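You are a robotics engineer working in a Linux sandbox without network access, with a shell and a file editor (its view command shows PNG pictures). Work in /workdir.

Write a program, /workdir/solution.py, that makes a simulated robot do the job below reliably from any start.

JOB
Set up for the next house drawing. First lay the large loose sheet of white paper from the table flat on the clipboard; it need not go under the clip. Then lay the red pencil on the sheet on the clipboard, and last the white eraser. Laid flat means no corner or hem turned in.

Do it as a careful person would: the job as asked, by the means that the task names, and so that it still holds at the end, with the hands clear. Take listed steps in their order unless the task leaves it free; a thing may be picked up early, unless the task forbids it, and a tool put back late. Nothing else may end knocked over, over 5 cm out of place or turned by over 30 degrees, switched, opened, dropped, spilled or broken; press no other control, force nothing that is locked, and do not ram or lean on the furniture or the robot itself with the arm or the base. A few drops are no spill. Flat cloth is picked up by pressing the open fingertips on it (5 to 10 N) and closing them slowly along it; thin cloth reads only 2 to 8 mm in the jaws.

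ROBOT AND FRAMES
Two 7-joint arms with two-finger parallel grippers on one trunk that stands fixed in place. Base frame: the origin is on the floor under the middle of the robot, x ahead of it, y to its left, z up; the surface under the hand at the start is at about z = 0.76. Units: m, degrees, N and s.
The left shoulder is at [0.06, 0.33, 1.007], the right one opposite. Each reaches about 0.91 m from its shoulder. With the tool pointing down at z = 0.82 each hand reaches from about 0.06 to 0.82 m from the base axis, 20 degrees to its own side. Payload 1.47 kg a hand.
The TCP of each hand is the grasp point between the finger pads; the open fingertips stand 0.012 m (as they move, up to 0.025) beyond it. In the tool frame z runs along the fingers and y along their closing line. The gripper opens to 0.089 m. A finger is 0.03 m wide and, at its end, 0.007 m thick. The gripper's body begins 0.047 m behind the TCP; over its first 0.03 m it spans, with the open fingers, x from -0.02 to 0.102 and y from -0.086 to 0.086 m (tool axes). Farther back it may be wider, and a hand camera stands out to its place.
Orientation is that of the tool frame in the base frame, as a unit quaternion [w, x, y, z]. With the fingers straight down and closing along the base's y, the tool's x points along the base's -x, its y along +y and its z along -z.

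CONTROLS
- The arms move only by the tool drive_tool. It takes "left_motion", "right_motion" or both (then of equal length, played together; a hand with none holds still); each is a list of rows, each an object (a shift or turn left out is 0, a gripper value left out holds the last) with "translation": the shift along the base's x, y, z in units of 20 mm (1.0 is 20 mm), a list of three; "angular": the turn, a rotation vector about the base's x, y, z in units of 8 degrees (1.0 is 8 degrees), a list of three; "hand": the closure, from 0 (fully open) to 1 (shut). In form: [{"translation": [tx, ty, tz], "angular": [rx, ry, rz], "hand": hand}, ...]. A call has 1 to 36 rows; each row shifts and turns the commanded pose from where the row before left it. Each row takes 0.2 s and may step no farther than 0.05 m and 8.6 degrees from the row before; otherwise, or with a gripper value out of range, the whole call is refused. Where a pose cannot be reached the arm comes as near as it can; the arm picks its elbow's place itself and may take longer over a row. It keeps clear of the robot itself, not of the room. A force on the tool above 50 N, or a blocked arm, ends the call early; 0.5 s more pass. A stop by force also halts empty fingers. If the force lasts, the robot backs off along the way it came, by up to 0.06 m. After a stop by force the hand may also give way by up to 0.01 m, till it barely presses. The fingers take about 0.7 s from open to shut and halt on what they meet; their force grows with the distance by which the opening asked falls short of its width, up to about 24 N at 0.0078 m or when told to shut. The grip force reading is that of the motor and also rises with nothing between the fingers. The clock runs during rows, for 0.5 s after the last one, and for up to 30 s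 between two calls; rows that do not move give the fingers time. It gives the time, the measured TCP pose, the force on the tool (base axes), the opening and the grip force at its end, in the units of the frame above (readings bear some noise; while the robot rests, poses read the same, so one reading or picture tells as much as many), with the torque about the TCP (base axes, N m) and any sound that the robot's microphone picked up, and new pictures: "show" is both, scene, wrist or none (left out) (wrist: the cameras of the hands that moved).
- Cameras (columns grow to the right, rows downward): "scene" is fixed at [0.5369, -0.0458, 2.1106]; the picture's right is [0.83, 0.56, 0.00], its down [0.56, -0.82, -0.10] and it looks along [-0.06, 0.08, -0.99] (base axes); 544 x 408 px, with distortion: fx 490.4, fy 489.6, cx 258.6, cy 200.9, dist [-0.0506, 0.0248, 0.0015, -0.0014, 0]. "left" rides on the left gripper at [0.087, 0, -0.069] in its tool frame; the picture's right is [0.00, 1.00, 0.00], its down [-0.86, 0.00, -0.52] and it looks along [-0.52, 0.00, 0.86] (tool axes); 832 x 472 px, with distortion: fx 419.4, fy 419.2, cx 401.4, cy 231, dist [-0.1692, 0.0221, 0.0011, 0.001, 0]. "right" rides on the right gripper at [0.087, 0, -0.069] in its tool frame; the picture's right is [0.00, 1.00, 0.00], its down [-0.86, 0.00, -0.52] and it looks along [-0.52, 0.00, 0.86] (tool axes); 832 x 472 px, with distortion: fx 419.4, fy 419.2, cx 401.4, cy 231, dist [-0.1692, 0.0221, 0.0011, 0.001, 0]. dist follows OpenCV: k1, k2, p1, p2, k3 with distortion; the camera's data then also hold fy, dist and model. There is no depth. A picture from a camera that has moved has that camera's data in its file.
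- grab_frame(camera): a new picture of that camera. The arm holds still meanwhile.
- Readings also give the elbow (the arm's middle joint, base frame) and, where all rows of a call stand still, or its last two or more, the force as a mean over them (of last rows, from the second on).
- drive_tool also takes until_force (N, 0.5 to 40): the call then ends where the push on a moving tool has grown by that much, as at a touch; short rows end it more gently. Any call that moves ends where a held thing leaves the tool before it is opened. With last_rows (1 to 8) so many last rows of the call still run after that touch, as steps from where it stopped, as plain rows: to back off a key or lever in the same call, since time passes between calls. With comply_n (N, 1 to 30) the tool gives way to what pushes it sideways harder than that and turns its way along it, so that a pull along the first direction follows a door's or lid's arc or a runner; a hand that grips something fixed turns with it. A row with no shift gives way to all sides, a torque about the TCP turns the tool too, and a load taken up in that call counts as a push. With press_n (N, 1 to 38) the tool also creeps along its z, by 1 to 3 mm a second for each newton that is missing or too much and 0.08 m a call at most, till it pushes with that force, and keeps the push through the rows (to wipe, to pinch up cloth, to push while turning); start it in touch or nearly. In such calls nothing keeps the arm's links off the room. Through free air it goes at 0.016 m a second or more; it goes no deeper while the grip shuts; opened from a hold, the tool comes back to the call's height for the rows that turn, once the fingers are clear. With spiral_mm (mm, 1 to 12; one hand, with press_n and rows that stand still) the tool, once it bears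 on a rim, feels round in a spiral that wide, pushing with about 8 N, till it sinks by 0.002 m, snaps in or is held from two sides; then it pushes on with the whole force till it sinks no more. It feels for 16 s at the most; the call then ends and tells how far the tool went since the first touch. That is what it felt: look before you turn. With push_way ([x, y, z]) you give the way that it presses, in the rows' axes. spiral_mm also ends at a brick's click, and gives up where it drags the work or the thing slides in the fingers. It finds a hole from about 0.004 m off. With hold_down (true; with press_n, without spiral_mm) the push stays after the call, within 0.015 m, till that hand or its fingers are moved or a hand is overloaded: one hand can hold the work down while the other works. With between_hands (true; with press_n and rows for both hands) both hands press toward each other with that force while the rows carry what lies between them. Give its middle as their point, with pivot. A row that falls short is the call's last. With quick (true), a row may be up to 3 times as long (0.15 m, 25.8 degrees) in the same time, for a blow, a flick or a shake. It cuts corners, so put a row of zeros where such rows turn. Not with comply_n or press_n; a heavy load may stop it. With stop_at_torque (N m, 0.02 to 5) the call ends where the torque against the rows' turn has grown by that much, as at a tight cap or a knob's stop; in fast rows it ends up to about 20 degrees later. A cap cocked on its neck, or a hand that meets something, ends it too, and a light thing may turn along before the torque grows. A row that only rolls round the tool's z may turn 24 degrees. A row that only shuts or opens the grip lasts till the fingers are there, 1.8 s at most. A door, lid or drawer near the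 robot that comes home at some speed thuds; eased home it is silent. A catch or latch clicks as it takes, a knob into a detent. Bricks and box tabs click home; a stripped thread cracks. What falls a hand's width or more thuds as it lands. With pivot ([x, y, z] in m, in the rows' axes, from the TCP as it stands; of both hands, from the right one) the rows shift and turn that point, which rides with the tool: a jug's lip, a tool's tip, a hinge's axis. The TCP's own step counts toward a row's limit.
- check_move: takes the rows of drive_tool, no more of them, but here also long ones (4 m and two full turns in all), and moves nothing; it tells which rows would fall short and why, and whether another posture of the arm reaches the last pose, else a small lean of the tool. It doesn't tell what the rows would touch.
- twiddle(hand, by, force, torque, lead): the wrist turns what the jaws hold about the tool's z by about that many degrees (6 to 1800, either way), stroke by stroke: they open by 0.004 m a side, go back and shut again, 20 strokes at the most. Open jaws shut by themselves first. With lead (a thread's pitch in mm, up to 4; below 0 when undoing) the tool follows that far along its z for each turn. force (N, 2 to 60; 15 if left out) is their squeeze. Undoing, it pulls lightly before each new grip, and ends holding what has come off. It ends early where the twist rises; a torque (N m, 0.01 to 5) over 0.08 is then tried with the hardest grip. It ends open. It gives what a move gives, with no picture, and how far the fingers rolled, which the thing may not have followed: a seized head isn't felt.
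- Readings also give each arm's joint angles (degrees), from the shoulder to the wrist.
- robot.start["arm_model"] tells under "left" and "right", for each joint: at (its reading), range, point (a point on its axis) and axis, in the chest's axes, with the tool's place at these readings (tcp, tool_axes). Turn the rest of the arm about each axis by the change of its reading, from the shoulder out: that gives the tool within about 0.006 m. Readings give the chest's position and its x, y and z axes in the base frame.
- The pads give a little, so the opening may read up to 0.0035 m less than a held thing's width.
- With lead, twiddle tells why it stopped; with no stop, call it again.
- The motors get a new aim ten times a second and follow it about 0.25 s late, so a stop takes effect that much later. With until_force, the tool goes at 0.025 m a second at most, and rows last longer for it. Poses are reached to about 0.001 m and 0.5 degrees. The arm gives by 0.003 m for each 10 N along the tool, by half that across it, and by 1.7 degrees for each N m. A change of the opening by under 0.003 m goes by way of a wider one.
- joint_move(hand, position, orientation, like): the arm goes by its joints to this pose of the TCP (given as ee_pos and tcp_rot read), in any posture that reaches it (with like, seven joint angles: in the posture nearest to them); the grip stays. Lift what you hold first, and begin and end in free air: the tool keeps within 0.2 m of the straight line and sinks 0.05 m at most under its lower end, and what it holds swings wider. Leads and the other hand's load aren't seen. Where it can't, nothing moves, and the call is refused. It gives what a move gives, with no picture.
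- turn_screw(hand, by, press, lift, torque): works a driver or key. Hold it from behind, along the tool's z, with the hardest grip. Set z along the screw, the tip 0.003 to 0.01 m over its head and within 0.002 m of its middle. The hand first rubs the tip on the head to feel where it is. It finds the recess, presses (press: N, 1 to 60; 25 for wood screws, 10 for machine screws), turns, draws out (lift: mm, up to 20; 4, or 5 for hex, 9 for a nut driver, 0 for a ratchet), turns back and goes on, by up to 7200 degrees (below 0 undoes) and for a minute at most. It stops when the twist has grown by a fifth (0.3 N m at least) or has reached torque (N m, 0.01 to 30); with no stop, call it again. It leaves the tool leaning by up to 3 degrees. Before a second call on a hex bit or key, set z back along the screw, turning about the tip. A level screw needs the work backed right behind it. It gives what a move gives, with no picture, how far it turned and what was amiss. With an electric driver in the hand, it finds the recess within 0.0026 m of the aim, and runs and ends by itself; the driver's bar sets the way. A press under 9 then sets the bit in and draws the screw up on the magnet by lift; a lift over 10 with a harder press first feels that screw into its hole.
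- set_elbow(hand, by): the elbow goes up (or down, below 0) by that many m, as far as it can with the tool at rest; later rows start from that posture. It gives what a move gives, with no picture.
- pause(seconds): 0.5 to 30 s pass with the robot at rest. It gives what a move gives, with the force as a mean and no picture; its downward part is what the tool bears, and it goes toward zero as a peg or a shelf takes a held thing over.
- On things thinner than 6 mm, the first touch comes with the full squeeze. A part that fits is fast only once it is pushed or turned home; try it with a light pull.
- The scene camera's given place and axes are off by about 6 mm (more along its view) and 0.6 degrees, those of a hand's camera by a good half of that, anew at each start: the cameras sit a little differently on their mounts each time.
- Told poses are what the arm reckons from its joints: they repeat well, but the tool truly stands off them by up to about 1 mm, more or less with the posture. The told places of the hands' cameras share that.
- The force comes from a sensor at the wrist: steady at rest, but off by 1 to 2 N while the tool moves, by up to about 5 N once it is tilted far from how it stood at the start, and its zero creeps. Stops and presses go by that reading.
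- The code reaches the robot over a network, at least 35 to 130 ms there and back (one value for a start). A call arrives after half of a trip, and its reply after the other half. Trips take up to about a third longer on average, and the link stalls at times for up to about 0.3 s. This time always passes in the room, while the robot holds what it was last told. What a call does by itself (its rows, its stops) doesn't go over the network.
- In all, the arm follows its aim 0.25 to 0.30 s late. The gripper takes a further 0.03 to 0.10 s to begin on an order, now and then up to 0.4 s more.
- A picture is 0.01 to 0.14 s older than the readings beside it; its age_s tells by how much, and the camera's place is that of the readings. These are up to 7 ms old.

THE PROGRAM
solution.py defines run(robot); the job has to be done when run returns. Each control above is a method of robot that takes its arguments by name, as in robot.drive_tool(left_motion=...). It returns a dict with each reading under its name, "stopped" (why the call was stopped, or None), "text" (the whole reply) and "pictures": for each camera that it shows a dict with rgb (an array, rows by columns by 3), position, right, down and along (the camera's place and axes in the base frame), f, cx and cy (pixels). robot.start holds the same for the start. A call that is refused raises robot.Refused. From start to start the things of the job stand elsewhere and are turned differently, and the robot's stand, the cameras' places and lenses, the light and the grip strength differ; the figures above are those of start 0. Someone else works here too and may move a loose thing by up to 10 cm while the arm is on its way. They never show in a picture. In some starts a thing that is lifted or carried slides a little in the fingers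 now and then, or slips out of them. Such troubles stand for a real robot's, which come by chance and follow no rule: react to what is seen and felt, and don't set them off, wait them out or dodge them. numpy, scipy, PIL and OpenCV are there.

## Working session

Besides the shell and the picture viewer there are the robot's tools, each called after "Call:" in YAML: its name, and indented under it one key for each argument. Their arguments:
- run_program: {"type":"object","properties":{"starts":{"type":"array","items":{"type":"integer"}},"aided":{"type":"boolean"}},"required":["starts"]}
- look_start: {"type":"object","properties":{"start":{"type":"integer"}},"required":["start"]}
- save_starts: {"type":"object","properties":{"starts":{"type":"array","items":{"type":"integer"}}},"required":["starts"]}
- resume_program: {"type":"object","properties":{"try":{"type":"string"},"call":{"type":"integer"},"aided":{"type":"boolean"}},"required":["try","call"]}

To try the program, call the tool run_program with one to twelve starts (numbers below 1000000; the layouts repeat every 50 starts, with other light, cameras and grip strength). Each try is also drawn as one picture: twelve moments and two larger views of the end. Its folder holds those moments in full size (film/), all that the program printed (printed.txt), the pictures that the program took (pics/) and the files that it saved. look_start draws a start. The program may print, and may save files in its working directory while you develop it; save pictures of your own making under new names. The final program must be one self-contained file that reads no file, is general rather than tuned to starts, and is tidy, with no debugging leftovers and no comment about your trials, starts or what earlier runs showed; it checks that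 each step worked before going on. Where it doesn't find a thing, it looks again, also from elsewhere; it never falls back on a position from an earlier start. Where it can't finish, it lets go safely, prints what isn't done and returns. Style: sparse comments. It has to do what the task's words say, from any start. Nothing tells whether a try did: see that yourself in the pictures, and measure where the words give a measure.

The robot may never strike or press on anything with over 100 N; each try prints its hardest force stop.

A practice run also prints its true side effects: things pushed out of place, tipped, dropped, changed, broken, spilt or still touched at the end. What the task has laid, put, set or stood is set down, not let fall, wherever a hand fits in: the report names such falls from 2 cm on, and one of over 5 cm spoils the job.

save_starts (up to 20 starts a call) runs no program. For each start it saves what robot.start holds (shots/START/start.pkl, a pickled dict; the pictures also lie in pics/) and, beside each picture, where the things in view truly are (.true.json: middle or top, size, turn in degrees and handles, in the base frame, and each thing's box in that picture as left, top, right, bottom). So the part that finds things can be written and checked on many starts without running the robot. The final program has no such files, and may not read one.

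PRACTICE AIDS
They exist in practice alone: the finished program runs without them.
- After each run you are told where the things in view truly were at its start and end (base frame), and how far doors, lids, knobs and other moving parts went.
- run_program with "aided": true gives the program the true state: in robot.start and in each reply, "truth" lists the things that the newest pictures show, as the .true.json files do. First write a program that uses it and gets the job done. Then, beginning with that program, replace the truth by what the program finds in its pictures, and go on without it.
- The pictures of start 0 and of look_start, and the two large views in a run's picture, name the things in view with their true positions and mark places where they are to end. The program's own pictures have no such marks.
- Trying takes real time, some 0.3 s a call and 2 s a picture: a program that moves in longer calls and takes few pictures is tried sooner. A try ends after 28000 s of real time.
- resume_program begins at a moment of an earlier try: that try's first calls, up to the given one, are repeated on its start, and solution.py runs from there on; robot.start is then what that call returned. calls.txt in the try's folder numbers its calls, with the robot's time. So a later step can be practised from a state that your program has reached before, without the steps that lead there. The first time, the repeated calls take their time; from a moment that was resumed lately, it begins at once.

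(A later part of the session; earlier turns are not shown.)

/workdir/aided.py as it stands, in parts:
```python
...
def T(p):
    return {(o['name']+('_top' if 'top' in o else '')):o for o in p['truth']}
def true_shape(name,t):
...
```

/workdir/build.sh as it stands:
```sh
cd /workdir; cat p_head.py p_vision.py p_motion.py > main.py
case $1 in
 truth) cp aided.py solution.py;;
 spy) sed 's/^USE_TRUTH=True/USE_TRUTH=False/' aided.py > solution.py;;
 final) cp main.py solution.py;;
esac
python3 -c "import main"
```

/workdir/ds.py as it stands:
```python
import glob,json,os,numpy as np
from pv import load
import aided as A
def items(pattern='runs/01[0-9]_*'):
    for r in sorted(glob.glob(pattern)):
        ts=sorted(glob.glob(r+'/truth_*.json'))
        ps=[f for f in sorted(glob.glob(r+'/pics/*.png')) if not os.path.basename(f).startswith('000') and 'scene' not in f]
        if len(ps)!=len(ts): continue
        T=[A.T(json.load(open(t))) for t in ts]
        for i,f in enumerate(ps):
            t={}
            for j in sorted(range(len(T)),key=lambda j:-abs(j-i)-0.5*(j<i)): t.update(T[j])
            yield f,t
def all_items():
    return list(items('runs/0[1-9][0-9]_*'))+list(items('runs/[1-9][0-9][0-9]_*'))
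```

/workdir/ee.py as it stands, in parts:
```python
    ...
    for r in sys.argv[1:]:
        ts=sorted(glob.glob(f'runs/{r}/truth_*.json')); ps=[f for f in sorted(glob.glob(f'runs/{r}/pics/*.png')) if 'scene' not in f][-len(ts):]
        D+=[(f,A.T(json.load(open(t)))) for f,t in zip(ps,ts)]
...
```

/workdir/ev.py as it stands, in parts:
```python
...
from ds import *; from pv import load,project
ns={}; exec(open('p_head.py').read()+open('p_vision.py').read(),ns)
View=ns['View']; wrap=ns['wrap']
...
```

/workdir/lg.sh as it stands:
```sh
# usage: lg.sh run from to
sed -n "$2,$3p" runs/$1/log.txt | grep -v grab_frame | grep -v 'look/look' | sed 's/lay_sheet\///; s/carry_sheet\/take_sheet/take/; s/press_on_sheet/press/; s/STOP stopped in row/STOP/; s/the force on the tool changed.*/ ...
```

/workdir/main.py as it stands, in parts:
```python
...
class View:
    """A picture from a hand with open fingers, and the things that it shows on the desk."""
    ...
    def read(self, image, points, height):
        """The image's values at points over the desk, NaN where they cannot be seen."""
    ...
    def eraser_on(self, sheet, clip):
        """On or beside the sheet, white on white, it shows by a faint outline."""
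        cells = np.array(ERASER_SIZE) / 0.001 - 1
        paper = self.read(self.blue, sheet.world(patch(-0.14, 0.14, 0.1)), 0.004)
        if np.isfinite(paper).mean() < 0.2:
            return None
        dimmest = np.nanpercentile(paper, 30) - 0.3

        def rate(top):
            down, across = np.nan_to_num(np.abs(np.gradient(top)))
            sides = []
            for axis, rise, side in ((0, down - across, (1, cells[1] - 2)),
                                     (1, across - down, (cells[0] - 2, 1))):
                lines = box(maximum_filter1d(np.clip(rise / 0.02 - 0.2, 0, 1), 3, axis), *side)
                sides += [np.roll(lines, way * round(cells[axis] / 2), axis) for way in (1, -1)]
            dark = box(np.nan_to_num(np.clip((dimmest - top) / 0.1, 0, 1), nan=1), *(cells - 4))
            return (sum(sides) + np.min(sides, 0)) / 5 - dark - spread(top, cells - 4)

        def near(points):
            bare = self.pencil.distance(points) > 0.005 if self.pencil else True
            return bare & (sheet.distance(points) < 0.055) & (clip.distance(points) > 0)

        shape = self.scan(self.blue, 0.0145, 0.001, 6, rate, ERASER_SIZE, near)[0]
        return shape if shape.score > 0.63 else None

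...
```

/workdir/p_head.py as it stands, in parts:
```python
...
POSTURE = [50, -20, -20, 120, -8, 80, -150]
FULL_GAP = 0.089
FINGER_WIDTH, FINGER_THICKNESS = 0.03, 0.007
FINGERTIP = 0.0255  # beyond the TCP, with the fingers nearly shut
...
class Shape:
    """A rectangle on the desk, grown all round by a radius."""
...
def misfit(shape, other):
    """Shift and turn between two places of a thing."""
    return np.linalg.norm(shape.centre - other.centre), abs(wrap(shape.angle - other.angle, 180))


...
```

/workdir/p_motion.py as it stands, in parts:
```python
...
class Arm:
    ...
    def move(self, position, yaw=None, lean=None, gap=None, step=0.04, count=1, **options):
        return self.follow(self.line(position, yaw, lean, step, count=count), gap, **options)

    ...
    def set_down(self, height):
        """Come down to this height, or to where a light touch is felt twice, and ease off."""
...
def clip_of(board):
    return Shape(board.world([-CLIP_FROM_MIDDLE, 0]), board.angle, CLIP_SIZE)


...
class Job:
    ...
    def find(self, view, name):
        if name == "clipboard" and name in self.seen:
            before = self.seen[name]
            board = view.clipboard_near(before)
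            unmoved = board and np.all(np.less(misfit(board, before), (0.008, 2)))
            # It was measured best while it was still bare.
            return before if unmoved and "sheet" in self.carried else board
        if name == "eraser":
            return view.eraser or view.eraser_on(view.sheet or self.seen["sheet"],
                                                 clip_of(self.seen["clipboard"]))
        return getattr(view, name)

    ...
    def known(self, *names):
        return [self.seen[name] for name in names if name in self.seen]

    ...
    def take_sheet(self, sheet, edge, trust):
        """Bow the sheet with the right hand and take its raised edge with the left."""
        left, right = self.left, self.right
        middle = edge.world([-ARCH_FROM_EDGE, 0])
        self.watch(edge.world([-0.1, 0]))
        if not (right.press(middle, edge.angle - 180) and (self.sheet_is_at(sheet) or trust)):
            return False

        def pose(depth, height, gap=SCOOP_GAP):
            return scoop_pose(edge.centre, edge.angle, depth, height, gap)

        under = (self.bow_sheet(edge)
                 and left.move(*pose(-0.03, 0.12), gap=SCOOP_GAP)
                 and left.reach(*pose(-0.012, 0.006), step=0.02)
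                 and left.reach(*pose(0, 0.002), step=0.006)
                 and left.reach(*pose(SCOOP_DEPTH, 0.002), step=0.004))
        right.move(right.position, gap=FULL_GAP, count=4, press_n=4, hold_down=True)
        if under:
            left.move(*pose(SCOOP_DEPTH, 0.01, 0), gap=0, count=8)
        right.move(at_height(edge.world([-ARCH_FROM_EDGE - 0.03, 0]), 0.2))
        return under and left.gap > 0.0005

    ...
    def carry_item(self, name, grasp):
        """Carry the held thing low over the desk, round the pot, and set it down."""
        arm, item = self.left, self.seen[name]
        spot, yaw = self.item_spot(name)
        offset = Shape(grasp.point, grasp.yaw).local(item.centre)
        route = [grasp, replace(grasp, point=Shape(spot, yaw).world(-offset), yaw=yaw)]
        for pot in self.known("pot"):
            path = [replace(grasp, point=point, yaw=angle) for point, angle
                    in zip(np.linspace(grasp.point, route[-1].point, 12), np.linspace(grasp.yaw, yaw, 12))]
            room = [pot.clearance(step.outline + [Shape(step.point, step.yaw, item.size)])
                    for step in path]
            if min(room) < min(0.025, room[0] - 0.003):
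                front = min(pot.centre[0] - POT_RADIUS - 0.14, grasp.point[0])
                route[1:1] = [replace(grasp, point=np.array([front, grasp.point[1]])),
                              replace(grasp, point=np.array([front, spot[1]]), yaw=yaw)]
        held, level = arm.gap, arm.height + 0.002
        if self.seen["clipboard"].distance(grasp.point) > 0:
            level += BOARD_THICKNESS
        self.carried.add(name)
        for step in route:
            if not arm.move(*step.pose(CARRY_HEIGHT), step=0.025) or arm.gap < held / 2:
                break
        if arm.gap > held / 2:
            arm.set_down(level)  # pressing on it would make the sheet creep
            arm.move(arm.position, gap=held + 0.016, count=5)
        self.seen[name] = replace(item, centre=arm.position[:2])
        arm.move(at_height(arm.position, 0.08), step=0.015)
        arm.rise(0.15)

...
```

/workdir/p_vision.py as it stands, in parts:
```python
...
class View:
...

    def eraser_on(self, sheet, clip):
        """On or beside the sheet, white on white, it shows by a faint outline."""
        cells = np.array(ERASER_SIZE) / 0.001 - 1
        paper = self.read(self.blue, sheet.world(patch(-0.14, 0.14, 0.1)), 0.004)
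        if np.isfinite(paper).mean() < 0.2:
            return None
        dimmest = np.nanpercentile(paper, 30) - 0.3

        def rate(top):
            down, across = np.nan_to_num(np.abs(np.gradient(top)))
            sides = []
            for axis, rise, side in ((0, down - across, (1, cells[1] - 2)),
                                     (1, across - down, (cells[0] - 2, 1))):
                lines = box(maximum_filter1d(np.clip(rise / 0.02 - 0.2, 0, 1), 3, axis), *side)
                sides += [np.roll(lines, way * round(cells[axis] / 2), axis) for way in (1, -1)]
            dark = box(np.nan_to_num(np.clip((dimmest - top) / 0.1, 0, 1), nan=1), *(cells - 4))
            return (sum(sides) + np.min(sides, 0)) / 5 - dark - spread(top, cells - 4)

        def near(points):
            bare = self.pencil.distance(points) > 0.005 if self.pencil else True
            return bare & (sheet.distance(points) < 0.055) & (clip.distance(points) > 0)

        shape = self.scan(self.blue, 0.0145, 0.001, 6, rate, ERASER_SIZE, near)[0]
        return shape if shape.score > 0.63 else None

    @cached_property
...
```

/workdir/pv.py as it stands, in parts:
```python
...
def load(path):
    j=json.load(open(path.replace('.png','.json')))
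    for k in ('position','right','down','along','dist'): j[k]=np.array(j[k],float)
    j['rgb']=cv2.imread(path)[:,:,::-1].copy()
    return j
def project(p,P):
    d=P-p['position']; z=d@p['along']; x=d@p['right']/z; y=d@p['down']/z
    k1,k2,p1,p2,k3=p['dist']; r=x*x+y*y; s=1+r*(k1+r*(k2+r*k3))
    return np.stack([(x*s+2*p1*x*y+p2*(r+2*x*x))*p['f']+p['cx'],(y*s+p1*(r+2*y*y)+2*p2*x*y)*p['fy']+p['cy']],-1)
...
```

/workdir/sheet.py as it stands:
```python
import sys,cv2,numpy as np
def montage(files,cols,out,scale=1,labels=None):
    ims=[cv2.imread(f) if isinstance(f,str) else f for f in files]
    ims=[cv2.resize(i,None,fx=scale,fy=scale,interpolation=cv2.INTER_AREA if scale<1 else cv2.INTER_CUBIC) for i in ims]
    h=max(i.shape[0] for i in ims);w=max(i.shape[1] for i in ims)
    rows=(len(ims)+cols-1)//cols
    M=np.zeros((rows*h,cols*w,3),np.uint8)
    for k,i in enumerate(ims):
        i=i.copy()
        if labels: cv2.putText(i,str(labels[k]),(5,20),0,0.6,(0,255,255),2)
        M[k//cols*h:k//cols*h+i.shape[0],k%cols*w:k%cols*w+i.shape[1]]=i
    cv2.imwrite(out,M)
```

Call:
run_program:
  starts: [8,11,13,15,16,17,18,19,20,22]
  aided: true

```text
start 8: the program ran to its end; ended at 207 s after 125 calls; force stops 0; side effects: none; picture: runs/030_start8/film.png
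truly, at the start (base frame, m): scrap paper sheet middle [0.48, -0.29, 0.76], its own corners [[0.373, -0.437, 0.76], [0.583, -0.44, 0.76], [0.587, -0.143, 0.76], [0.377, -0.14, 0.76]], 100% lying open; clipboard top [0.524, 0.012, 0.763], turned -90.0 degrees; two B pencil middle [0.314, 0.486, 0.764], turned -13.0 degrees; eraser middle [0.3, 0.05, 0.766], turned 171.0 degrees; wire clip middle [0.529, 0.15, 0.765], turned to -0.8 degrees (shut -1.0, open 75.0); lamp head middle [0.6, 0.564, 1.061], turned to 0.0 degrees (shut -25.0, open 20.0); pencil pot middle [0.655, 0.257, 0.81], turned -90.0 degrees; clipboard middle [0.528, 0.035, 0.764], turned -90.0 degrees; lamp switch middle [0.568, 0.557, 0.793], turned to 10.0 degrees (shut -10.0, open 10.0)
truly, at the end (base frame, m): scrap paper sheet middle [0.53, 0.017, 0.764], its own corners [[0.422, -0.13, 0.763], [0.632, -0.134, 0.763], [0.638, 0.163, 0.768], [0.428, 0.167, 0.77]], 100% lying open; clipboard top [0.524, 0.012, 0.763], turned -90.0 degrees; two B pencil middle [0.563, 0.021, 0.767], turned 89.0 degrees; eraser middle [0.502, 0.016, 0.769], turned -90.0 degrees; clipboard middle [0.528, 0.035, 0.764], turned -90.0 degrees; hard pencil middle [0.548, -0.55, 0.764], turned -8.0 degrees; soft pencil middle [0.543, -0.585, 0.764], turned 3.0 degrees; pencil pot middle [0.655, 0.257, 0.81], turned -90.0 degrees
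truly, parts that move: wire clip turns from -1 (shut) to 75 (open) degrees: -0.8 at the start, -0.8 to -0.8 on the way, -0.8 at the end; lamp head turns from -25 (shut) to 20 (open) degrees: 0 at the start, 0 to 0 on the way, 0 at the end; lamp switch turns from -10 (shut) to 10 (open) degrees: 10 at the start, 10 to 10 on the way, 10 at the end; ink pad lid turns from 0 (shut) to 172 (open) degrees: 172 at the start, 172 to 172 on the way, 172 at the end; shavings drawer slides from 0 (shut) to 50 (open) mm: 0 at the start, 0 to 0 on the way, 0 at the end

start 11: the program ran to its end; ended at 207 s after 129 calls; force stops 0; side effects: none; picture: runs/030_start11/film.png
truly, at the start (base frame, m): scrap paper sheet middle [0.48, -0.24, 0.76], its own corners [[0.374, -0.388, 0.76], [0.584, -0.389, 0.76], [0.585, -0.092, 0.76], [0.376, -0.091, 0.76]], 100% lying open; clipboard top [0.509, 0.028, 0.763], turned 4.0 degrees; two B pencil middle [0.345, 0.251, 0.764], turned -3.0 degrees; eraser middle [0.35, 0.35, 0.766], turned 62.0 degrees; pencil pot middle [0.628, 0.307, 0.81], turned -90.0 degrees; clipboard middle [0.485, 0.03, 0.764], turned 4.0 degrees; wire clip middle [0.371, 0.022, 0.765], turned to -0.8 degrees (shut -1.0, open 75.0); lamp head middle [0.6, 0.614, 1.061], turned to 0.0 degrees (shut -25.0, open 20.0); broad set square middle [0.794, 0.369, 0.761], turned -82.0 degrees; lamp switch middle [0.568, 0.607, 0.793], turned to 10.0 degrees (shut -10.0, open 10.0); long ruler middle [0.759, 0.01, 0.761], turned 88.0 degrees
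truly, at the end (base frame, m): scrap paper sheet middle [0.507, 0.032, 0.764], its own corners [[0.351, 0.126, 0.769], [0.366, -0.084, 0.769], [0.662, -0.063, 0.763], [0.647, 0.147, 0.763]], 100% lying open; clipboard top [0.509, 0.028, 0.763], turned 4.0 degrees; two B pencil middle [0.536, 0.043, 0.767], turned 93.0 degrees; eraser middle [0.475, 0.034, 0.769], turned 94.0 degrees; hard pencil middle [0.521, -0.5, 0.764], turned -8.0 degrees; clipboard middle [0.485, 0.03, 0.764], turned 4.0 degrees; wire clip middle [0.371, 0.022, 0.765], turned to -0.8 degrees (shut -1.0, open 75.0); soft pencil middle [0.516, -0.535, 0.764], turned 3.0 degrees; pencil pot middle [0.628, 0.307, 0.81], turned -90.0 degrees; colour pencil middle [0.711, -0.435, 0.764], turned 1.0 degrees; colour pencil middle [0.721, -0.4, 0.764], turned -2.0 degrees
truly, parts that move: wire clip turns from -1 (shut) to 75 (open) degrees: -0.8 at the start, -0.8 to -0.8 on the way, -0.8 at the end; lamp head turns from -25 (shut) to 20 (open) degrees: 0 at the start, 0 to 0 on the way, 0 at the end; lamp switch turns from -10 (shut) to 10 (open) degrees: 10 at the start, 10 to 10 on the way, 10 at the end; shavings drawer slides from 0 (shut) to 50 (open) mm: 0 at the start, 0 to 0 on the way, 0 at the end; paint box lid turns from 0 (shut) to 172 (open) degrees: 172 at the start, 172 to 172 on the way, 172 at the end; sharpener crank turns from 0 (shut) to 360 (open) degrees: 0 at the start, 0 to 0 on the way, 0 at the end; ink pad lid turns from 0 (shut) to 172 (open) degrees: 172 at the start, 172 to 172 on the way, 172 at the end

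start 13: the program ran to its end; ended at 199 s after 112 calls; force stops 0; side effects: none; picture: runs/030_start13/film.png
truly, at the start (base frame, m): scrap paper sheet middle [0.43, -0.24, 0.76], its own corners [[0.323, -0.387, 0.76], [0.533, -0.39, 0.76], [0.537, -0.093, 0.76], [0.327, -0.09, 0.76]], 100% lying open; clipboard top [0.488, 0.108, 0.763], turned 178.0 degrees; two B pencil middle [0.287, 0.407, 0.764], turned -11.0 degrees; eraser middle [0.341, 0.333, 0.766], turned 103.0 degrees; lamp head middle [0.55, 0.614, 1.061], turned to 0.0 degrees (shut -25.0, open 20.0); clipboard middle [0.511, 0.104, 0.764], turned 178.0 degrees; pencil pot middle [0.631, 0.307, 0.81], turned -90.0 degrees; wire clip middle [0.626, 0.099, 0.765], turned to -0.8 degrees (shut -1.0, open 75.0); lamp switch middle [0.518, 0.607, 0.793], turned to 10.0 degrees (shut -10.0, open 10.0); drawing lamp middle [0.55, 0.635, 0.922], turned -90.0 degrees; long ruler middle [0.762, 0.01, 0.761], turned 88.0 degrees
truly, at the end (base frame, m): scrap paper sheet middle [0.493, 0.109, 0.764], its own corners [[0.637, -0.003, 0.769], [0.646, 0.206, 0.769], [0.35, 0.22, 0.763], [0.34, 0.011, 0.763]], 100% lying open; clipboard top [0.488, 0.108, 0.763], turned 178.0 degrees; two B pencil middle [0.52, 0.109, 0.767], turned 87.0 degrees; eraser middle [0.458, 0.109, 0.769], turned 87.0 degrees; clipboard middle [0.511, 0.104, 0.764], turned 178.0 degrees; hard pencil middle [0.524, -0.5, 0.764], turned -8.0 degrees; soft pencil middle [0.519, -0.535, 0.764], turned 3.0 degrees; pencil pot middle [0.631, 0.307, 0.81], turned -90.0 degrees
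truly, parts that move: lamp head turns from -25 (shut) to 20 (open) degrees: 0 at the start, 0 to 0 on the way, 0 at the end; wire clip turns from -1 (shut) to 75 (open) degrees: -0.8 at the start, -0.8 to -0.8 on the way, -0.8 at the end; lamp switch turns from -10 (shut) to 10 (open) degrees: 10 at the start, 10 to 10 on the way, 10 at the end; shavings drawer slides from 0 (shut) to 50 (open) mm: 0 at the start, 0 to 0 on the way, 0 at the end; ink pad lid turns from 0 (shut) to 172 (open) degrees: 172 at the start, 172 to 172 on the way, 172 at the end

start 15: the program ran to its end; ended at 175 s after 107 calls; force stops 0; side effects: none; picture: runs/030_start15/film.png
truly, at the start (base frame, m): scrap paper sheet middle [0.43, -0.34, 0.76], its own corners [[0.323, -0.487, 0.76], [0.533, -0.49, 0.76], [0.537, -0.193, 0.76], [0.327, -0.19, 0.76]], 100% lying open; clipboard top [0.362, -0.058, 0.763], turned -175.0 degrees; two B pencil middle [0.444, 0.305, 0.764], turned 132.0 degrees; eraser middle [0.216, 0.188, 0.766], turned 161.0 degrees; clipboard middle [0.386, -0.059, 0.764], turned -175.0 degrees; wire clip middle [0.5, -0.05, 0.765], turned to -0.8 degrees (shut -1.0, open 75.0); pencil pot middle [0.657, 0.247, 0.81], turned -90.0 degrees; lamp switch middle [0.518, 0.507, 0.793], turned to 10.0 degrees (shut -10.0, open 10.0)
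truly, at the end (base frame, m): scrap paper sheet middle [0.369, -0.064, 0.764], its own corners [[0.525, -0.158, 0.768], [0.509, 0.051, 0.77], [0.213, 0.029, 0.763], [0.229, -0.18, 0.763]], 100% lying open; clipboard top [0.362, -0.058, 0.763], turned -175.0 degrees; two B pencil middle [0.403, -0.058, 0.767], turned 94.0 degrees; eraser middle [0.34, -0.067, 0.769], turned -86.0 degrees; clipboard middle [0.386, -0.059, 0.764], turned -175.0 degrees; hard pencil middle [0.55, -0.56, 0.764], turned -8.0 degrees; soft pencil middle [0.545, -0.595, 0.764], turned 3.0 degrees
truly, parts that move: wire clip turns from -1 (shut) to 75 (open) degrees: -0.8 at the start, -0.8 to -0.8 on the way, -0.8 at the end; lamp switch turns from -10 (shut) to 10 (open) degrees: 10 at the start, 10 to 10 on the way, 10 at the end; lamp head turns from -25 (shut) to 20 (open) degrees: 0 at the start, 0 to 0 on the way, 0 at the end; shavings drawer slides from 0 (shut) to 50 (open) mm: 0 at the start, 0 to 0 on the way, 0 at the end; pencil drawer slides from 0 (shut) to 320 (open) mm: 0 at the start, 0 to 0 on the way, 0 at the end; instrument drawer slides from 0 (shut) to 320 (open) mm: 0 at the start, 0 to 0 on the way, 0 at the end

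start 16: the program ran to its end; ended at 208 s after 127 calls; force stops 0; side effects: none; picture: runs/030_start16/film.png
truly, at the start (base frame, m): scrap paper sheet middle [0.43, -0.34, 0.76], its own corners [[0.323, -0.487, 0.76], [0.533, -0.49, 0.76], [0.537, -0.193, 0.76], [0.327, -0.19, 0.76]], 100% lying open; clipboard top [0.461, 0.003, 0.763], turned 176.0 degrees; two B pencil middle [0.463, 0.309, 0.764], turned -48.0 degrees; eraser middle [0.256, -0.109, 0.766], turned 36.0 degrees; pencil pot middle [0.583, 0.207, 0.81], turned -90.0 degrees; clipboard middle [0.484, -0.002, 0.764], turned 176.0 degrees; wire clip middle [0.598, -0.012, 0.765], turned to -0.8 degrees (shut -1.0, open 75.0); lamp head middle [0.55, 0.514, 1.061], turned to 0.0 degrees (shut -25.0, open 20.0); broad set square middle [0.749, 0.269, 0.761], turned -82.0 degrees; long ruler middle [0.714, -0.09, 0.761], turned 88.0 degrees
truly, at the end (base frame, m): scrap paper sheet middle [0.467, 0.0, 0.764], its own corners [[0.607, -0.116, 0.769], [0.623, 0.093, 0.77], [0.327, 0.117, 0.763], [0.311, -0.093, 0.763]], 100% lying open; clipboard top [0.461, 0.003, 0.763], turned 176.0 degrees; two B pencil middle [0.5, -0.009, 0.767], turned -95.0 degrees; eraser middle [0.44, 0.001, 0.769], turned 86.0 degrees; clipboard middle [0.484, -0.002, 0.764], turned 176.0 degrees; hard pencil middle [0.476, -0.6, 0.764], turned -8.0 degrees; soft pencil middle [0.471, -0.635, 0.764], turned 3.0 degrees; pencil pot middle [0.583, 0.207, 0.81], turned -90.0 degrees; colour pencil middle [0.676, -0.5, 0.764], turned -2.0 degrees; colour pencil middle [0.666, -0.535, 0.764], turned 1.0 degrees; long ruler middle [0.714, -0.09, 0.761], turned 88.0 degrees
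truly, parts that move: wire clip turns from -1 (shut) to 75 (open) degrees: -0.8 at the start, -0.8 to -0.8 on the way, -0.8 at the end; lamp head turns from -25 (shut) to 20 (open) degrees: 0 at the start, 0 to 0 on the way, 0 at the end; lamp switch turns from -10 (shut) to 10 (open) degrees: 10 at the start, 10 to 10 on the way, 10 at the end; shavings drawer slides from 0 (shut) to 50 (open) mm: 0 at the start, 0 to 0 on the way, 0 at the end; ink pad lid turns from 0 (shut) to 172 (open) degrees: 172 at the start, 172 to 172 on the way, 172 at the end

start 17: the program ran to its end; ended at 225 s after 138 calls; force stops 0; side effects: none; picture: runs/030_start17/film.png
truly, at the start (base frame, m): scrap paper sheet middle [0.43, -0.24, 0.76], its own corners [[0.323, -0.387, 0.76], [0.533, -0.39, 0.76], [0.537, -0.093, 0.76], [0.327, -0.09, 0.76]], 100% lying open; clipboard top [0.536, 0.088, 0.763], turned -178.0 degrees; two B pencil middle [0.266, 0.346, 0.764], turned 130.0 degrees; eraser middle [0.316, 0.203, 0.766], turned 102.0 degrees; lamp head middle [0.55, 0.614, 1.061], turned to 0.0 degrees (shut -25.0, open 20.0); pencil pot middle [0.657, 0.351, 0.81], turned -90.0 degrees; clipboard middle [0.559, 0.085, 0.764], turned -178.0 degrees; lamp switch middle [0.518, 0.607, 0.793], turned to 10.0 degrees (shut -10.0, open 10.0); drawing lamp middle [0.55, 0.635, 0.922], turned -90.0 degrees
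truly, at the end (base frame, m): scrap paper sheet middle [0.536, 0.083, 0.764], its own corners [[0.385, 0.184, 0.763], [0.39, -0.026, 0.763], [0.687, -0.018, 0.768], [0.682, 0.192, 0.769]], 100% lying open; clipboard top [0.536, 0.088, 0.763], turned -178.0 degrees; two B pencil middle [0.567, 0.086, 0.767], turned 91.0 degrees; eraser middle [0.506, 0.077, 0.769], turned 92.0 degrees; hard pencil middle [0.55, -0.456, 0.764], turned -8.0 degrees; clipboard middle [0.559, 0.085, 0.764], turned -178.0 degrees; soft pencil middle [0.545, -0.491, 0.764], turned 3.0 degrees
truly, parts that move: lamp head turns from -25 (shut) to 20 (open) degrees: 0 at the start, 0 to 0 on the way, 0 at the end; lamp switch turns from -10 (shut) to 10 (open) degrees: 10 at the start, 10 to 10 on the way, 10 at the end; shavings drawer slides from 0 (shut) to 50 (open) mm: 0 at the start, 0 to 0 on the way, 0 at the end; wire clip turns from -1 (shut) to 75 (open) degrees: -0.8 at the start, -0.8 to -0.8 on the way, -0.8 at the end

start 18: the program ran to its end; ended at 229 s after 130 calls; force stops 0; side effects: none; picture: runs/030_start18/film.png
truly, at the start (base frame, m): scrap paper sheet middle [0.43, -0.29, 0.76], its own corners [[0.323, -0.437, 0.76], [0.533, -0.44, 0.76], [0.537, -0.143, 0.76], [0.327, -0.14, 0.76]], 100% lying open; clipboard top [0.536, -0.01, 0.763], turned -2.0 degrees; two B pencil middle [0.325, 0.291, 0.764], turned -30.0 degrees; eraser middle [0.228, 0.142, 0.766], turned -95.0 degrees; wire clip middle [0.399, 0.001, 0.765], turned to -0.8 degrees (shut -1.0, open 75.0); clipboard middle [0.513, -0.005, 0.764], turned -2.0 degrees; pencil pot middle [0.605, 0.257, 0.81], turned -90.0 degrees; long ruler middle [0.736,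 -0.04, 0.761], turned 88.0 degrees; lamp head middle [0.55, 0.564, 1.061], turned to 0.0 degrees (shut -25.0, open 20.0); art brush middle [0.798, -0.07, 0.765], turned -87.0 degrees
truly, at the end (base frame, m): scrap paper sheet middle [0.532, -0.007, 0.764], its own corners [[0.676, -0.118, 0.763], [0.685, 0.092, 0.763], [0.388, 0.104, 0.769], [0.38, -0.106, 0.769]], 100% lying open; clipboard top [0.536, -0.01, 0.763], turned -2.0 degrees; two B pencil middle [0.558, -0.01, 0.767], turned -92.0 degrees; eraser middle [0.501, -0.005, 0.769], turned -92.0 degrees; hard pencil middle [0.498, -0.55, 0.764], turned -8.0 degrees; clipboard middle [0.513, -0.005, 0.764], turned -2.0 degrees; soft pencil middle [0.493, -0.585, 0.764], turned 3.0 degrees; pencil pot middle [0.605, 0.257, 0.81], turned -90.0 degrees; colour pencil middle [0.688, -0.485, 0.764], turned 1.0 degrees; colour pencil middle [0.698, -0.45, 0.764], turned -2.0 degrees; long ruler middle [0.736, -0.04, 0.761], turned 88.0 degrees
truly, parts that move: wire clip turns from -1 (shut) to 75 (open) degrees: -0.8 at the start, -0.8 to -0.8 on the way, -0.8 at the end; lamp head turns from -25 (shut) to 20 (open) degrees: 0 at the start, 0 to 0 on the way, 0 at the end; shavings drawer slides from 0 (shut) to 50 (open) mm: 0 at the start, 0 to 0 on the way, 0 at the end; ink pad lid turns from 0 (shut) to 172 (open) degrees: 172 at the start, 172 to 172 on the way, 172 at the end; lamp switch turns from -10 (shut) to 10 (open) degrees: 10 at the start, 10 to 10 on the way, 10 at the end

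start 19: the program ran to its end; ended at 231 s after 149 calls; force stops 0; side effects: none; picture: runs/030_start19/film.png
truly, at the start (base frame, m): scrap paper sheet middle [0.43, -0.29, 0.76], its own corners [[0.323, -0.437, 0.76], [0.533, -0.44, 0.76], [0.537, -0.143, 0.76], [0.327, -0.14, 0.76]], 100% lying open; clipboard top [0.505, -0.011, 0.763], turned 0.0 degrees; two B pencil middle [0.366, 0.355, 0.764], turned -135.0 degrees; eraser middle [0.427, 0.246, 0.766], turned -132.0 degrees; wire clip middle [0.367, -0.007, 0.765], turned to -0.8 degrees (shut -1.0, open 75.0); clipboard middle [0.482, -0.007, 0.764], turned 0.0 degrees; lamp head middle [0.55, 0.564, 1.061], turned to 0.0 degrees (shut -25.0, open 20.0); pencil pot middle [0.599, 0.257, 0.81], turned -90.0 degrees; long ruler middle [0.73, -0.04, 0.761], turned 88.0 degrees
truly, at the end (base frame, m): scrap paper sheet middle [0.501, -0.011, 0.764], its own corners [[0.354, 0.095, 0.769], [0.352, -0.114, 0.769], [0.649, -0.117, 0.763], [0.651, 0.093, 0.763]], 100% lying open; clipboard top [0.505, -0.011, 0.763], turned 0.0 degrees; two B pencil middle [0.528, -0.011, 0.767], turned -91.0 degrees; eraser middle [0.469, -0.012, 0.769], turned -91.0 degrees; hard pencil middle [0.492, -0.55, 0.764], turned -8.0 degrees; clipboard middle [0.482, -0.007, 0.764], turned 0.0 degrees; soft pencil middle [0.487, -0.585, 0.764], turned 3.0 degrees; colour pencil middle [0.682, -0.485, 0.764], turned 1.0 degrees; pencil pot middle [0.599, 0.257, 0.81], turned -90.0 degrees; colour pencil middle [0.692, -0.45, 0.764], turned -2.0 degrees; long ruler middle [0.73, -0.04, 0.761], turned 88.0 degrees
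truly, parts that move: wire clip turns from -1 (shut) to 75 (open) degrees: -0.8 at the start, -0.8 to -0.8 on the way, -0.8 at the end; lamp head turns from -25 (shut) to 20 (open) degrees: 0 at the start, 0 to 0 on the way, 0 at the end; shavings drawer slides from 0 (shut) to 50 (open) mm: 0 at the start, 0 to 0 on the way, 0 at the end; ink pad lid turns from 0 (shut) to 172 (open) degrees: 172 at the start, 172 to 172 on the way, 172 at the end; lamp switch turns from -10 (shut) to 10 (open) degrees: 10 at the start, 10 to 10 on the way, 10 at the end

start 20: the program ran to its end; ended at 243 s after 149 calls; force stops 0; side effects: none; picture: runs/030_start20/film.png
truly, at the start (base frame, m): scrap paper sheet middle [0.43, -0.34, 0.76], its own corners [[0.323, -0.487, 0.76], [0.533, -0.49, 0.76], [0.537, -0.193, 0.76], [0.327, -0.19, 0.76]], 100% lying open; clipboard top [0.576, -0.004, 0.763], turned 4.0 degrees; two B pencil middle [0.525, 0.301, 0.764], turned 100.0 degrees; eraser middle [0.254, 0.224, 0.766], turned 171.0 degrees; wire clip middle [0.438, -0.01, 0.765], turned to -0.8 degrees (shut -1.0, open 75.0); clipboard middle [0.552, -0.002, 0.764], turned 4.0 degrees; lamp head middle [0.55, 0.514, 1.061], turned to 0.0 degrees (shut -25.0, open 20.0); pencil pot middle [0.657, 0.234, 0.81], turned -90.0 degrees
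truly, at the end (base frame, m): scrap paper sheet middle [0.578, 0.0, 0.764], its own corners [[0.423, 0.095, 0.768], [0.437, -0.114, 0.769], [0.733, -0.095, 0.763], [0.719, 0.115, 0.763]], 100% lying open; clipboard top [0.576, -0.004, 0.763], turned 4.0 degrees; two B pencil middle [0.61, 0.0, 0.767], turned 93.0 degrees; eraser middle [0.55, -0.003, 0.769], turned -87.0 degrees; wire clip middle [0.438, -0.01, 0.765], turned to -0.8 degrees (shut -1.0, open 75.0); hard pencil middle [0.55, -0.573, 0.764], turned -8.0 degrees; clipboard middle [0.552, -0.002, 0.764], turned 4.0 degrees; soft pencil middle [0.545, -0.608, 0.764], turned 3.0 degrees; pencil pot middle [0.657, 0.234, 0.81], turned -90.0 degrees
truly, parts that move: wire clip turns from -1 (shut) to 75 (open) degrees: -0.8 at the start, -0.8 to -0.8 on the way, -0.8 at the end; lamp head turns from -25 (shut) to 20 (open) degrees: 0 at the start, 0 to 0 on the way, 0 at the end; lamp switch turns from -10 (shut) to 10 (open) degrees: 10 at the start, 10 to 10 on the way, 10 at the end; shavings drawer slides from 0 (shut) to 50 (open) mm: 0 at the start, 0 to 0 on the way, 0 at the end; ink pad lid turns from 0 (shut) to 172 (open) degrees: 172 at the start, 172 to 172 on the way, 172 at the end; tin lid turns from 0 (shut) to 110 (open) degrees: -0 at the start, -0 to -0 on the way, -0 at the end

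start 22: the program ran to its end; ended at 201 s after 128 calls; force stops 0; side effects: none; picture: runs/030_start22/film.png
truly, at the start (base frame, m): scrap paper sheet middle [0.43, -0.29, 0.76], its own corners [[0.323, -0.437, 0.76], [0.533, -0.44, 0.76], [0.537, -0.143, 0.76], [0.327, -0.14, 0.76]], 100% lying open; clipboard top [0.466, 0.013, 0.763], turned -4.0 degrees; two B pencil middle [0.425, 0.186, 0.764], turned -175.0 degrees; eraser middle [0.23, 0.27, 0.766], turned 176.0 degrees; wire clip middle [0.329, 0.027, 0.765], turned to -0.8 degrees (shut -1.0, open 75.0); clipboard middle [0.443, 0.018, 0.764], turned -4.0 degrees; lamp head middle [0.55, 0.564, 1.061], turned to 0.0 degrees (shut -25.0, open 20.0); pencil pot middle [0.657, 0.31, 0.81], turned -90.0 degrees
truly, at the end (base frame, m): scrap paper sheet middle [0.468, 0.021, 0.764], its own corners [[0.609, -0.095, 0.763], [0.623, 0.115, 0.763], [0.327, 0.136, 0.768], [0.313, -0.074, 0.77]], 100% lying open; clipboard top [0.466, 0.013, 0.763], turned -4.0 degrees; two B pencil middle [0.491, 0.017, 0.767], turned -94.0 degrees; eraser middle [0.435, 0.031, 0.769], turned 86.0 degrees; clipboard middle [0.443, 0.018, 0.764], turned -4.0 degrees; hard pencil middle [0.55, -0.497, 0.764], turned -8.0 degrees; wire clip middle [0.329, 0.027, 0.765], turned to -0.8 degrees (shut -1.0, open 75.0); soft pencil middle [0.545, -0.532, 0.764], turned 3.0 degrees
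truly, parts that move: wire clip turns from -1 (shut) to 75 (open) degrees: -0.8 at the start, -0.8 to -0.8 on the way, -0.8 at the end; lamp head turns from -25 (shut) to 20 (open) degrees: 0 at the start, 0 to 0 on the way, 0 at the end; shavings drawer slides from 0 (shut) to 50 (open) mm: 0 at the start, 0 to 0 on the way, 0 at the end; lamp switch turns from -10 (shut) to 10 (open) degrees: 10 at the start, 10 to 10 on the way, 10 at the end
```

```bash
cd /workdir && sh odd.sh 030
```

```text
== runs/030_start11 
  e0.0090; e0.0000; NUDGE; JM65; pencil off 0.000 yaw -3 tilt 0 w 0.008; MISS; pencil off 0.000 yaw -9 tilt 0 w 0.008; down0.7931; eraser off 0.000 yaw 62 tilt 0 w 0.02; down0.7922 | min ez 1.09
== runs/030_start13 
  JM7; e0.0010; e-0.0080; JM61; pencil off 0.000 yaw -12 tilt 0 w 0.008; down0.7925; eraser off 0.000 yaw 103 tilt 0 w 0.02; down0.7925; none:eraser; none:eraser | min ez 1.04
== runs/030_start15 
  e-0.0020; e-0.0150; pencil off 0.000 yaw 134 tilt 0 w 0.008; down0.7923; eraser off 0.000 yaw -18 tilt 0 w 0.02; down0.7915; JM100 | min ez 1.14
== runs/030_start16 
  e0.0030; e-0.0070; SLIP@39; e0.0020; e-0.0070; pencil off 0.013 yaw 132 tilt 0 w 0.008; down0.8012; down0.7928; JM96; eraser off 0.000 yaw 36 tilt 0 w 0.02; down0.7925 | min ez 1.09
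== runs/030_start17 
  JM7; e-0.0120; e-0.0220; NUDGE; pencil off 0.000 yaw 131 tilt 0 w 0.008; SLIP@81; ERR:pencil [0.336 0.299] 127.6 s1.00 err [-0. -8.] 0.6; ERR:pencil [0.336 0.298] 127.8 s1.00 err [-0. -9.] 0.8; ERR:pencil [0.336 0.298] 127.6 s1.00 err [-0. -9.] 0.6; pencil off 0.000 yaw 128 tilt 0 w 0.008; ERR:pencil [0.345 0.304] 126.3 s1.00 err [ 9. -3.] -0.7; down0.7926; ERR:pencil [0.566 0.077] 91.8 s0.99 err [-1. -9.] 0.8; ERR:pencil [0.565 0.076] 91.8 s1.00 err [ -2. -10.] 0.8; eraser off 0.000 yaw 102 tilt 0 w 0.02; down0.7911; ERR:pencil [0.567 0.075] 91.7 s0.99 err [ -0. -11.] 0.7 | min ez 1.06
== runs/030_start18 
  JM29; e0.0000; e-0.0080; JM61; pencil off 0.000 yaw 150 tilt 0 w 0.008; SLIP@74; pencil off 0.000 yaw 149 tilt 0 w 0.008; down0.7925; eraser off 0.000 yaw 85 tilt 0 w 0.02; down0.7918 | min ez 1.08
== runs/030_start19 
  e-0.0040; e-0.0130; JM58; pencil off 0.000 yaw 45 tilt 0 w 0.008; ERR:pencil [0.359 0.345] 44.3 s0.78 err [ -7. -10.] -0.7; SLIP@71; pencil off 0.000 yaw 52 tilt 0 w 0.008; down0.7917; eraser off 0.000 yaw 48 tilt 0 w 0.02; SLIP@116; eraser off 0.000 yaw 52 tilt 0 w 0.02; down0.7913 | min ez 1.1
== runs/030_start20 
  e0.0050; e-0.0060; pencil off 0.000 yaw 100 tilt 0 w 0.008; SLIP@69; ERR:pencil [0.527 0.292] 102.1 s0.95 err [ 2. -8.] 0.1; pencil off 0.000 yaw 102 tilt 0 w 0.008; MISS; ERR:pencil [0.476 0.339] 103.6 s0.90 err [ 3. -13.] 1.6; ERR:pencil [0.476 0.338] 103.5 s0.90 err [ 3. -14.] 1.5; pencil off 0.000 yaw 103 tilt 0 w 0.008; down0.7922; eraser off 0.000 yaw -10 tilt 0 w 0.02; down0.7919; JM138; none:eraser | min ez 1.09
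== runs/030_start22 
  e0.0070; e-0.0020; pencil off 0.000 yaw 4 tilt 0 w 0.008; ERR:pencil [0.492 0.107] 102.9 s0.99 err [-5. 8.] -0.1; ERR:pencil [0.493 0.108] 102.8 s0.99 err [-4. 9.] -0.2; ERR:pencil [0.492 0.108] 103.0 s0.99 err [-5. 9.] -0.0; pencil off 0.000 yaw 103 tilt 0 w 0.008; down0.7945; refused; eraser off 0.000 yaw 176 tilt -7 w 0.02; down0.795; JM121 | min ez 1.08
== runs/030_start8 
  e-0.0040; e-0.0110; JM63; pencil off 0.000 yaw -13 tilt 0 w 0.008; down0.7921; eraser off 0.000 yaw -9 tilt 0 w 0.02; MISS; eraser off 0.000 yaw -8 tilt 0 w 0.02; down0.793 | min ez 1.06
```

```bash
cd /workdir && n=$(grep -n "grasp pencil" runs/030_start22/log.txt | head -1 | cut -d: -f1); sh lg.sh 030_start22 $n $((n+22)) 170 | sed 's/ ez.*J\[[^]]*\]//'; for r in 030_start13 030_start20 029_start24; do grep -B1 -E "\?  eraser" runs/$r/log.txt | tail -11 | grep -v '^--' | sed 's/ .*grab_frame.*//' | tr '\n' ' ' | sed 's/  */ /g'; echo; done; cat e2.py | head -40
```

```text
   ?  grasp pencil off 0.000 yaw 4 tilt 0 w 0.008
57 93.5 pick/reach l p[0.4237, 0.1888, 0.9006] F[0.2, 0.3, 0.5] g0.0885   
   ?  pencil [0.423 0.188] 5.2 s1.00 err [-2.  2.] 0.2
59 94.8 pick l p[0.4239, 0.1877, 0.8802] F[0.0, 0.5, 0.4] g0.0334   
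60 95.7 pick/reach l p[0.4228, 0.1873, 0.8462] F[-0.1, 0.5, 0.5] g0.0334   
61 99.5 pick/touch l p[0.4223, 0.1872, 0.8019] F[-0.1, 0.4, 0.4] g0.0334   
      >> two B pencil [0.479, 0.198, 0.764] -175.0  
62 101.4 pick/touch l p[0.4221, 0.1872, 0.7846] F[0.0, 0.7, 1.1] g0.0334 STOP 6 (left: force
63 102.2 pick l p[0.4228, 0.1878, 0.786] F[0.1, 0.2, 0.4] g0.0334   
64 103.7 pick l p[0.4228, 0.1877, 0.786] F[0.0, 0.3, 0.3] g0.0068   
      >> two B pencil [0.48, 0.193, 0.764] -175.0  
65 104.5 carry_item l p[0.4225, 0.1875, 0.8078] F[0.0, 0.1, 0.3] g0.0068   
      >> two B pencil [0.48, 0.193, 0.786] -175.0  
66 107.3 carry_item l p[0.4934, 0.0227, 0.8072] F[-0.3, 0.5, 0.5] g0.003   
      >> two B pencil [0.499, 0.089, 0.786] -95.0  
67 108.5 carry_item l p[0.4926, 0.0231, 0.8406] F[0.0, 0.5, 0.1] g0.003   
      >> two B pencil [0.498, 0.089, 0.819] -95.0  
68 109.8 carry_item/rise l p[0.4929, 0.0226, 0.9096] F[-0.1, 0.4, 0.2] g0.0008   
      >> two B pencil [0.496, 0.097, 0.887] -92.0  
69 112.8 locate/look/hover l p[0.4642, 0.023, 1.1097] F[-0.4, 0.5, -0.1] g0.0889   
      >> two B pencil [0.497, 0.099, 0.767] -77.0  
104 ? eraser NONE 106 ? eraser [0.462 0.11 ] 90.0 s0.83 err [4. 1.] 3.0 108 ? eraser [0.461 0.11 ] 90.0 s0.87 err [3. 1.] 3.0 111 ? eraser [0.46 0.111] 90.0 s0.85 err [2. 2.] 3.0 
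140 ? eraser [ 0.55 -0.003] 96.0 s0.86 err [ 0. -0.] 3.0 143 ? eraser NONE 145 ? eraser [ 0.549 -0.004] 90.0 s0.85 err [-1. -1.] -3.0 147 ? eraser [ 0.551 -0.003] 90.0 s0.67 err [ 1. -0.] -3.0 
114 ? eraser [ 0.418 -0.042] 12.0 s0.90 err [6. 3.] 0.0 117 ? eraser NONE 119 ? eraser [ 0.417 -0.041] 12.0 s0.91 err [5. 4.] 0.0 121 ? eraser [ 0.418 -0.043] 12.0 s0.90 err [6. 2.] 0.0 
import sys,numpy as np,pickle
from multiprocessing import Pool
from ev import *
from sheet import montage
Shape=ns['Shape']
P=dict(pct=30,dim=0.3,tan=1,floor=0.004,c=0.02,mn=1,dark=1,sp=1,thr=-9)
for a in sys.argv[1:]:
    if '=' in a: P[a.split('=')[0]]=float(a.split('=')[1])
ns['P']=P
def data():
    D=[]
    for r in sorted(glob.glob('runs/0[1-9][0-9]_*')):
        ts=sorted(glob.glob(f'{r}/truth_*.json')); ps=[f for f in sorted(glob.glob(f'{r}/pics/*.png')) if 'scene' not in f and '/000_' not in f]
        if not ts or r<'runs/013': continue
        t={}; last=None
        for f,tf in zip(ps[-len(ts):],ts):
            j=json.load(open(tf)); t=dict(t,**A.T(j))
            if 'left' not in f or not all(k in t for k in('eraser','scrap paper sheet','clipboard')): continue
            sh,b,e=[A.true_shape(n,t) for n in('sheet','clipboard','eraser')]
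            if np.linalg.norm(sh.centre-b.centre)>0.06: continue
            key=(np.round(j['cam']['position'],2).tolist(),e.centre.tolist(),t.get('two B pencil',{}).get('centre'))
            if key==last: continue
            last=key
            if np.linalg.norm(np.array(j['cam']['position'][:2])-sh.centre)<0.3: D.append((f,t))
    return D
def job(a):
    f,t=a; p=load(f); v=View(p); g,sh,b=[A.true_shape(n,t) for n in('eraser','sheet','clipboard')]
    sh=v.sheet or Shape(sh.centre,sh.angle,sh.size); d=sh.distance(g.centre)
    s=v.eraser_on(sh,Shape(b.world([-0.131,0]),b.angle,(0.05,0.11))) if 'full' in sys.argv else v.eraser_on(sh,Shape(b.world([-0.143,0]),b.angle,(0.03,0.11)))
    if not s: return None
    e=np.linalg.norm(s.centre-g.centre); da=wrap(s.angle-g.angle,180)
    q=project(p,np.array([[*s.centre,0.7745]]))[0]; r=int(0.05*419/v.range)
    im=p['rgb'].copy()
    for c in project(p,np.insert(s.corners(),2,0.7745,-1)): cv2.circle(im,tuple(c.round().astype(int).tolist()),1,(255,0,0),-1)
    im=cv2.getRectSubPix(im,(2*r,2*r),(float(q[0]),float(q[1])))[:,:,::-1]
    return f[5:16]+f[-13:-9],d<0.033 and visible(v,g)>0.99,e<0.008 and abs(da)<13,s.score,e,da,cv2.resize(im,(150,150),interpolation=cv2.INTER_CUBIC),d
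if __name__=='__main__':
    D=data()
    with Pool(2) as Q: R=[x for x in Q.map(job,D) if x]
    ok=sorted([x for x in R if x[2]],key=lambda x:x[3]); bad=sorted([x for x in R if not x[2] and (x[1] or x[4]>0.02)],key=lambda x:-x[3])
```

```bash
cd /workdir && python3 - <<'E'
s=open('p_motion.py').read()
def rep(a,b):
    global s
    assert s.count(a)==1,a
    s=s.replace(a,b)
rep('''        if arm.gap > held / 2:
            arm.set_down(level)  # pressing on it would make the sheet creep
            arm.move(arm.position, gap=held + 0.016, count=5)
''','''        if arm.gap > EMPTY_GAP:
            arm.set_down(level)  # pressing on it would make the sheet creep
        arm.move(arm.position, gap=held + 0.016, count=5)
''')
s=s.replace('left.gap > 0.0005','left.gap > EMPTY_GAP')
open('p_motion.py','w').write(s)
h=open('p_head.py').read()
h=h.replace('FULL_GAP = 0.089\n','FULL_GAP, EMPTY_GAP = 0.089, 0.0005\n')
open('p_head.py','w').write(h)
E
sh build.sh spy
cat > t_er.py <<'E'
import sys,glob,json,numpy as np,cv2
from ev import *
import main as M
ims=[]
for r,n in [('030_start13',104),('030_start20',143),('030_start20',147),('029_start24',117)]:
    ts=sorted(glob.glob(f'runs/{r}/truth_*.json')); ps=[f for f in sorted(glob.glob(f'runs/{r}/pics/*.png')) if 'scene' not in f and '/000_' not in f][-len(ts):]
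    i=ts.index(f'runs/{r}/truth_{n:03d}.json'); p=load(ps[i]); t=A.T(json.load(open(ts[i])))
    v=M.View(p); e=A.true_shape('eraser',t); b=A.true_shape('clipboard',t)
    src=open('main.py').read().replace('shape.score > 0.63','True'); g={}; import types; m=types.ModuleType('m2'); sys.modules['m2']=m; exec(src,m.__dict__)
    v=m.View(p); s=v.eraser_on(v.sheet,m.clip_of(m.Shape(b.centre,b.angle,b.size)))
    print(ps[i],v.eye.round(2),s.centre.round(3),s.angle,round(s.score,2),e.centre,e.angle)
    q=project(p,np.array([[*e.centre,0.7745]]))[0]
    ims.append(cv2.resize(cv2.getRectSubPix(p['rgb'],(120,120),(float(q[0]),float(q[1])))[:,:,::-1],(300,300),interpolation=cv2.INTER_CUBIC))
cv2.imwrite('v/er_miss.png',np.hstack(ims))
E
python3 t_er.py
```

```text
Traceback (most recent call last):
  File "/workdir/t_er.py", line 10, in <module>
    v=m.View(p); s=v.eraser_on(v.sheet,m.clip_of(m.Shape(b.centre,b.angle,b.size)))
                   ~~~~~~~~~~~^^^^^^^^^^^^^^^^^^^^^^^^^^^^^^^^^^^^^^^^^^^^^^^^^^^^^
  File "<string>", line 337, in eraser_on
AttributeError: 'NoneType' object has no attribute 'world'
```

View /workdir/v/er_miss.png

```text
The path /workdir/v/er_miss.png does not exist. Please provide a valid path.
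```

```bash
cd /workdir && sed -i 's/s=v.eraser_on(v.sheet,/print("sheet",v.sheet is not None); sh=A.true_shape("sheet",t); s=v.eraser_on(v.sheet or m.Shape(sh.centre,sh.angle,sh.size),/' t_er.py && python3 t_er.py
```

```text
sheet False
runs/030_start13/pics/128_left.png [0.3  0.01 1.12] [0.462 0.111] 90.0 0.52 [0.458 0.109] 87.0
sheet True
runs/030_start20/pics/172_left.png [0.4 0.  1.2] [ 0.55  -0.003] 96.0 0.56 [ 0.55  -0.003] -87.0
sheet True
runs/030_start20/pics/176_left.png [0.4 0.  1.2] [ 0.551 -0.003] 90.0 0.67 [ 0.55  -0.003] -87.0
sheet True
runs/029_start24/pics/142_left.png [ 0.34 -0.    1.2 ] [ 0.418 -0.042] 12.0 0.53 [ 0.412 -0.045] -168.0
```

View /workdir/v/er_miss.png

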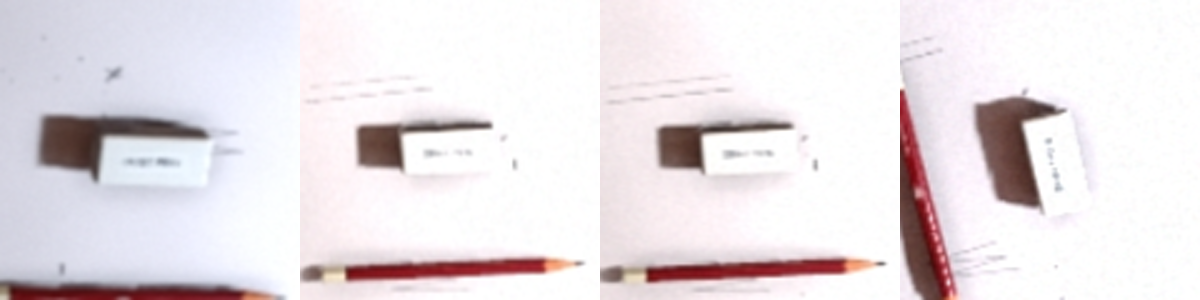

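```bash
cd /workdir && python3 - <<'E'
s=open('p_vision.py').read()
def rep(a,b):
    global s
    assert s.count(a)==1,a
    s=s.replace(a,b)
rep('def eraser_on(self, sheet, clip):','def eraser_on(self, sheet, clip, expected=()):')
rep('''        return shape if shape.score > 0.63 else None
''','''        least = 0.47 if any(misfit(shape, place)[0] < 0.02 for place in expected) else 0.63
        return shape if shape.score > least else None
''')
open('p_vision.py','w').write(s)
s=open('p_motion.py').read()
rep('''                                                 clip_of(self.seen["clipboard"]))''','''                                                 clip_of(self.seen["clipboard"]), self.known(name))''')
open('p_motion.py','w').write(s)
E
sh build.sh spy
```

```text
(no output)
```

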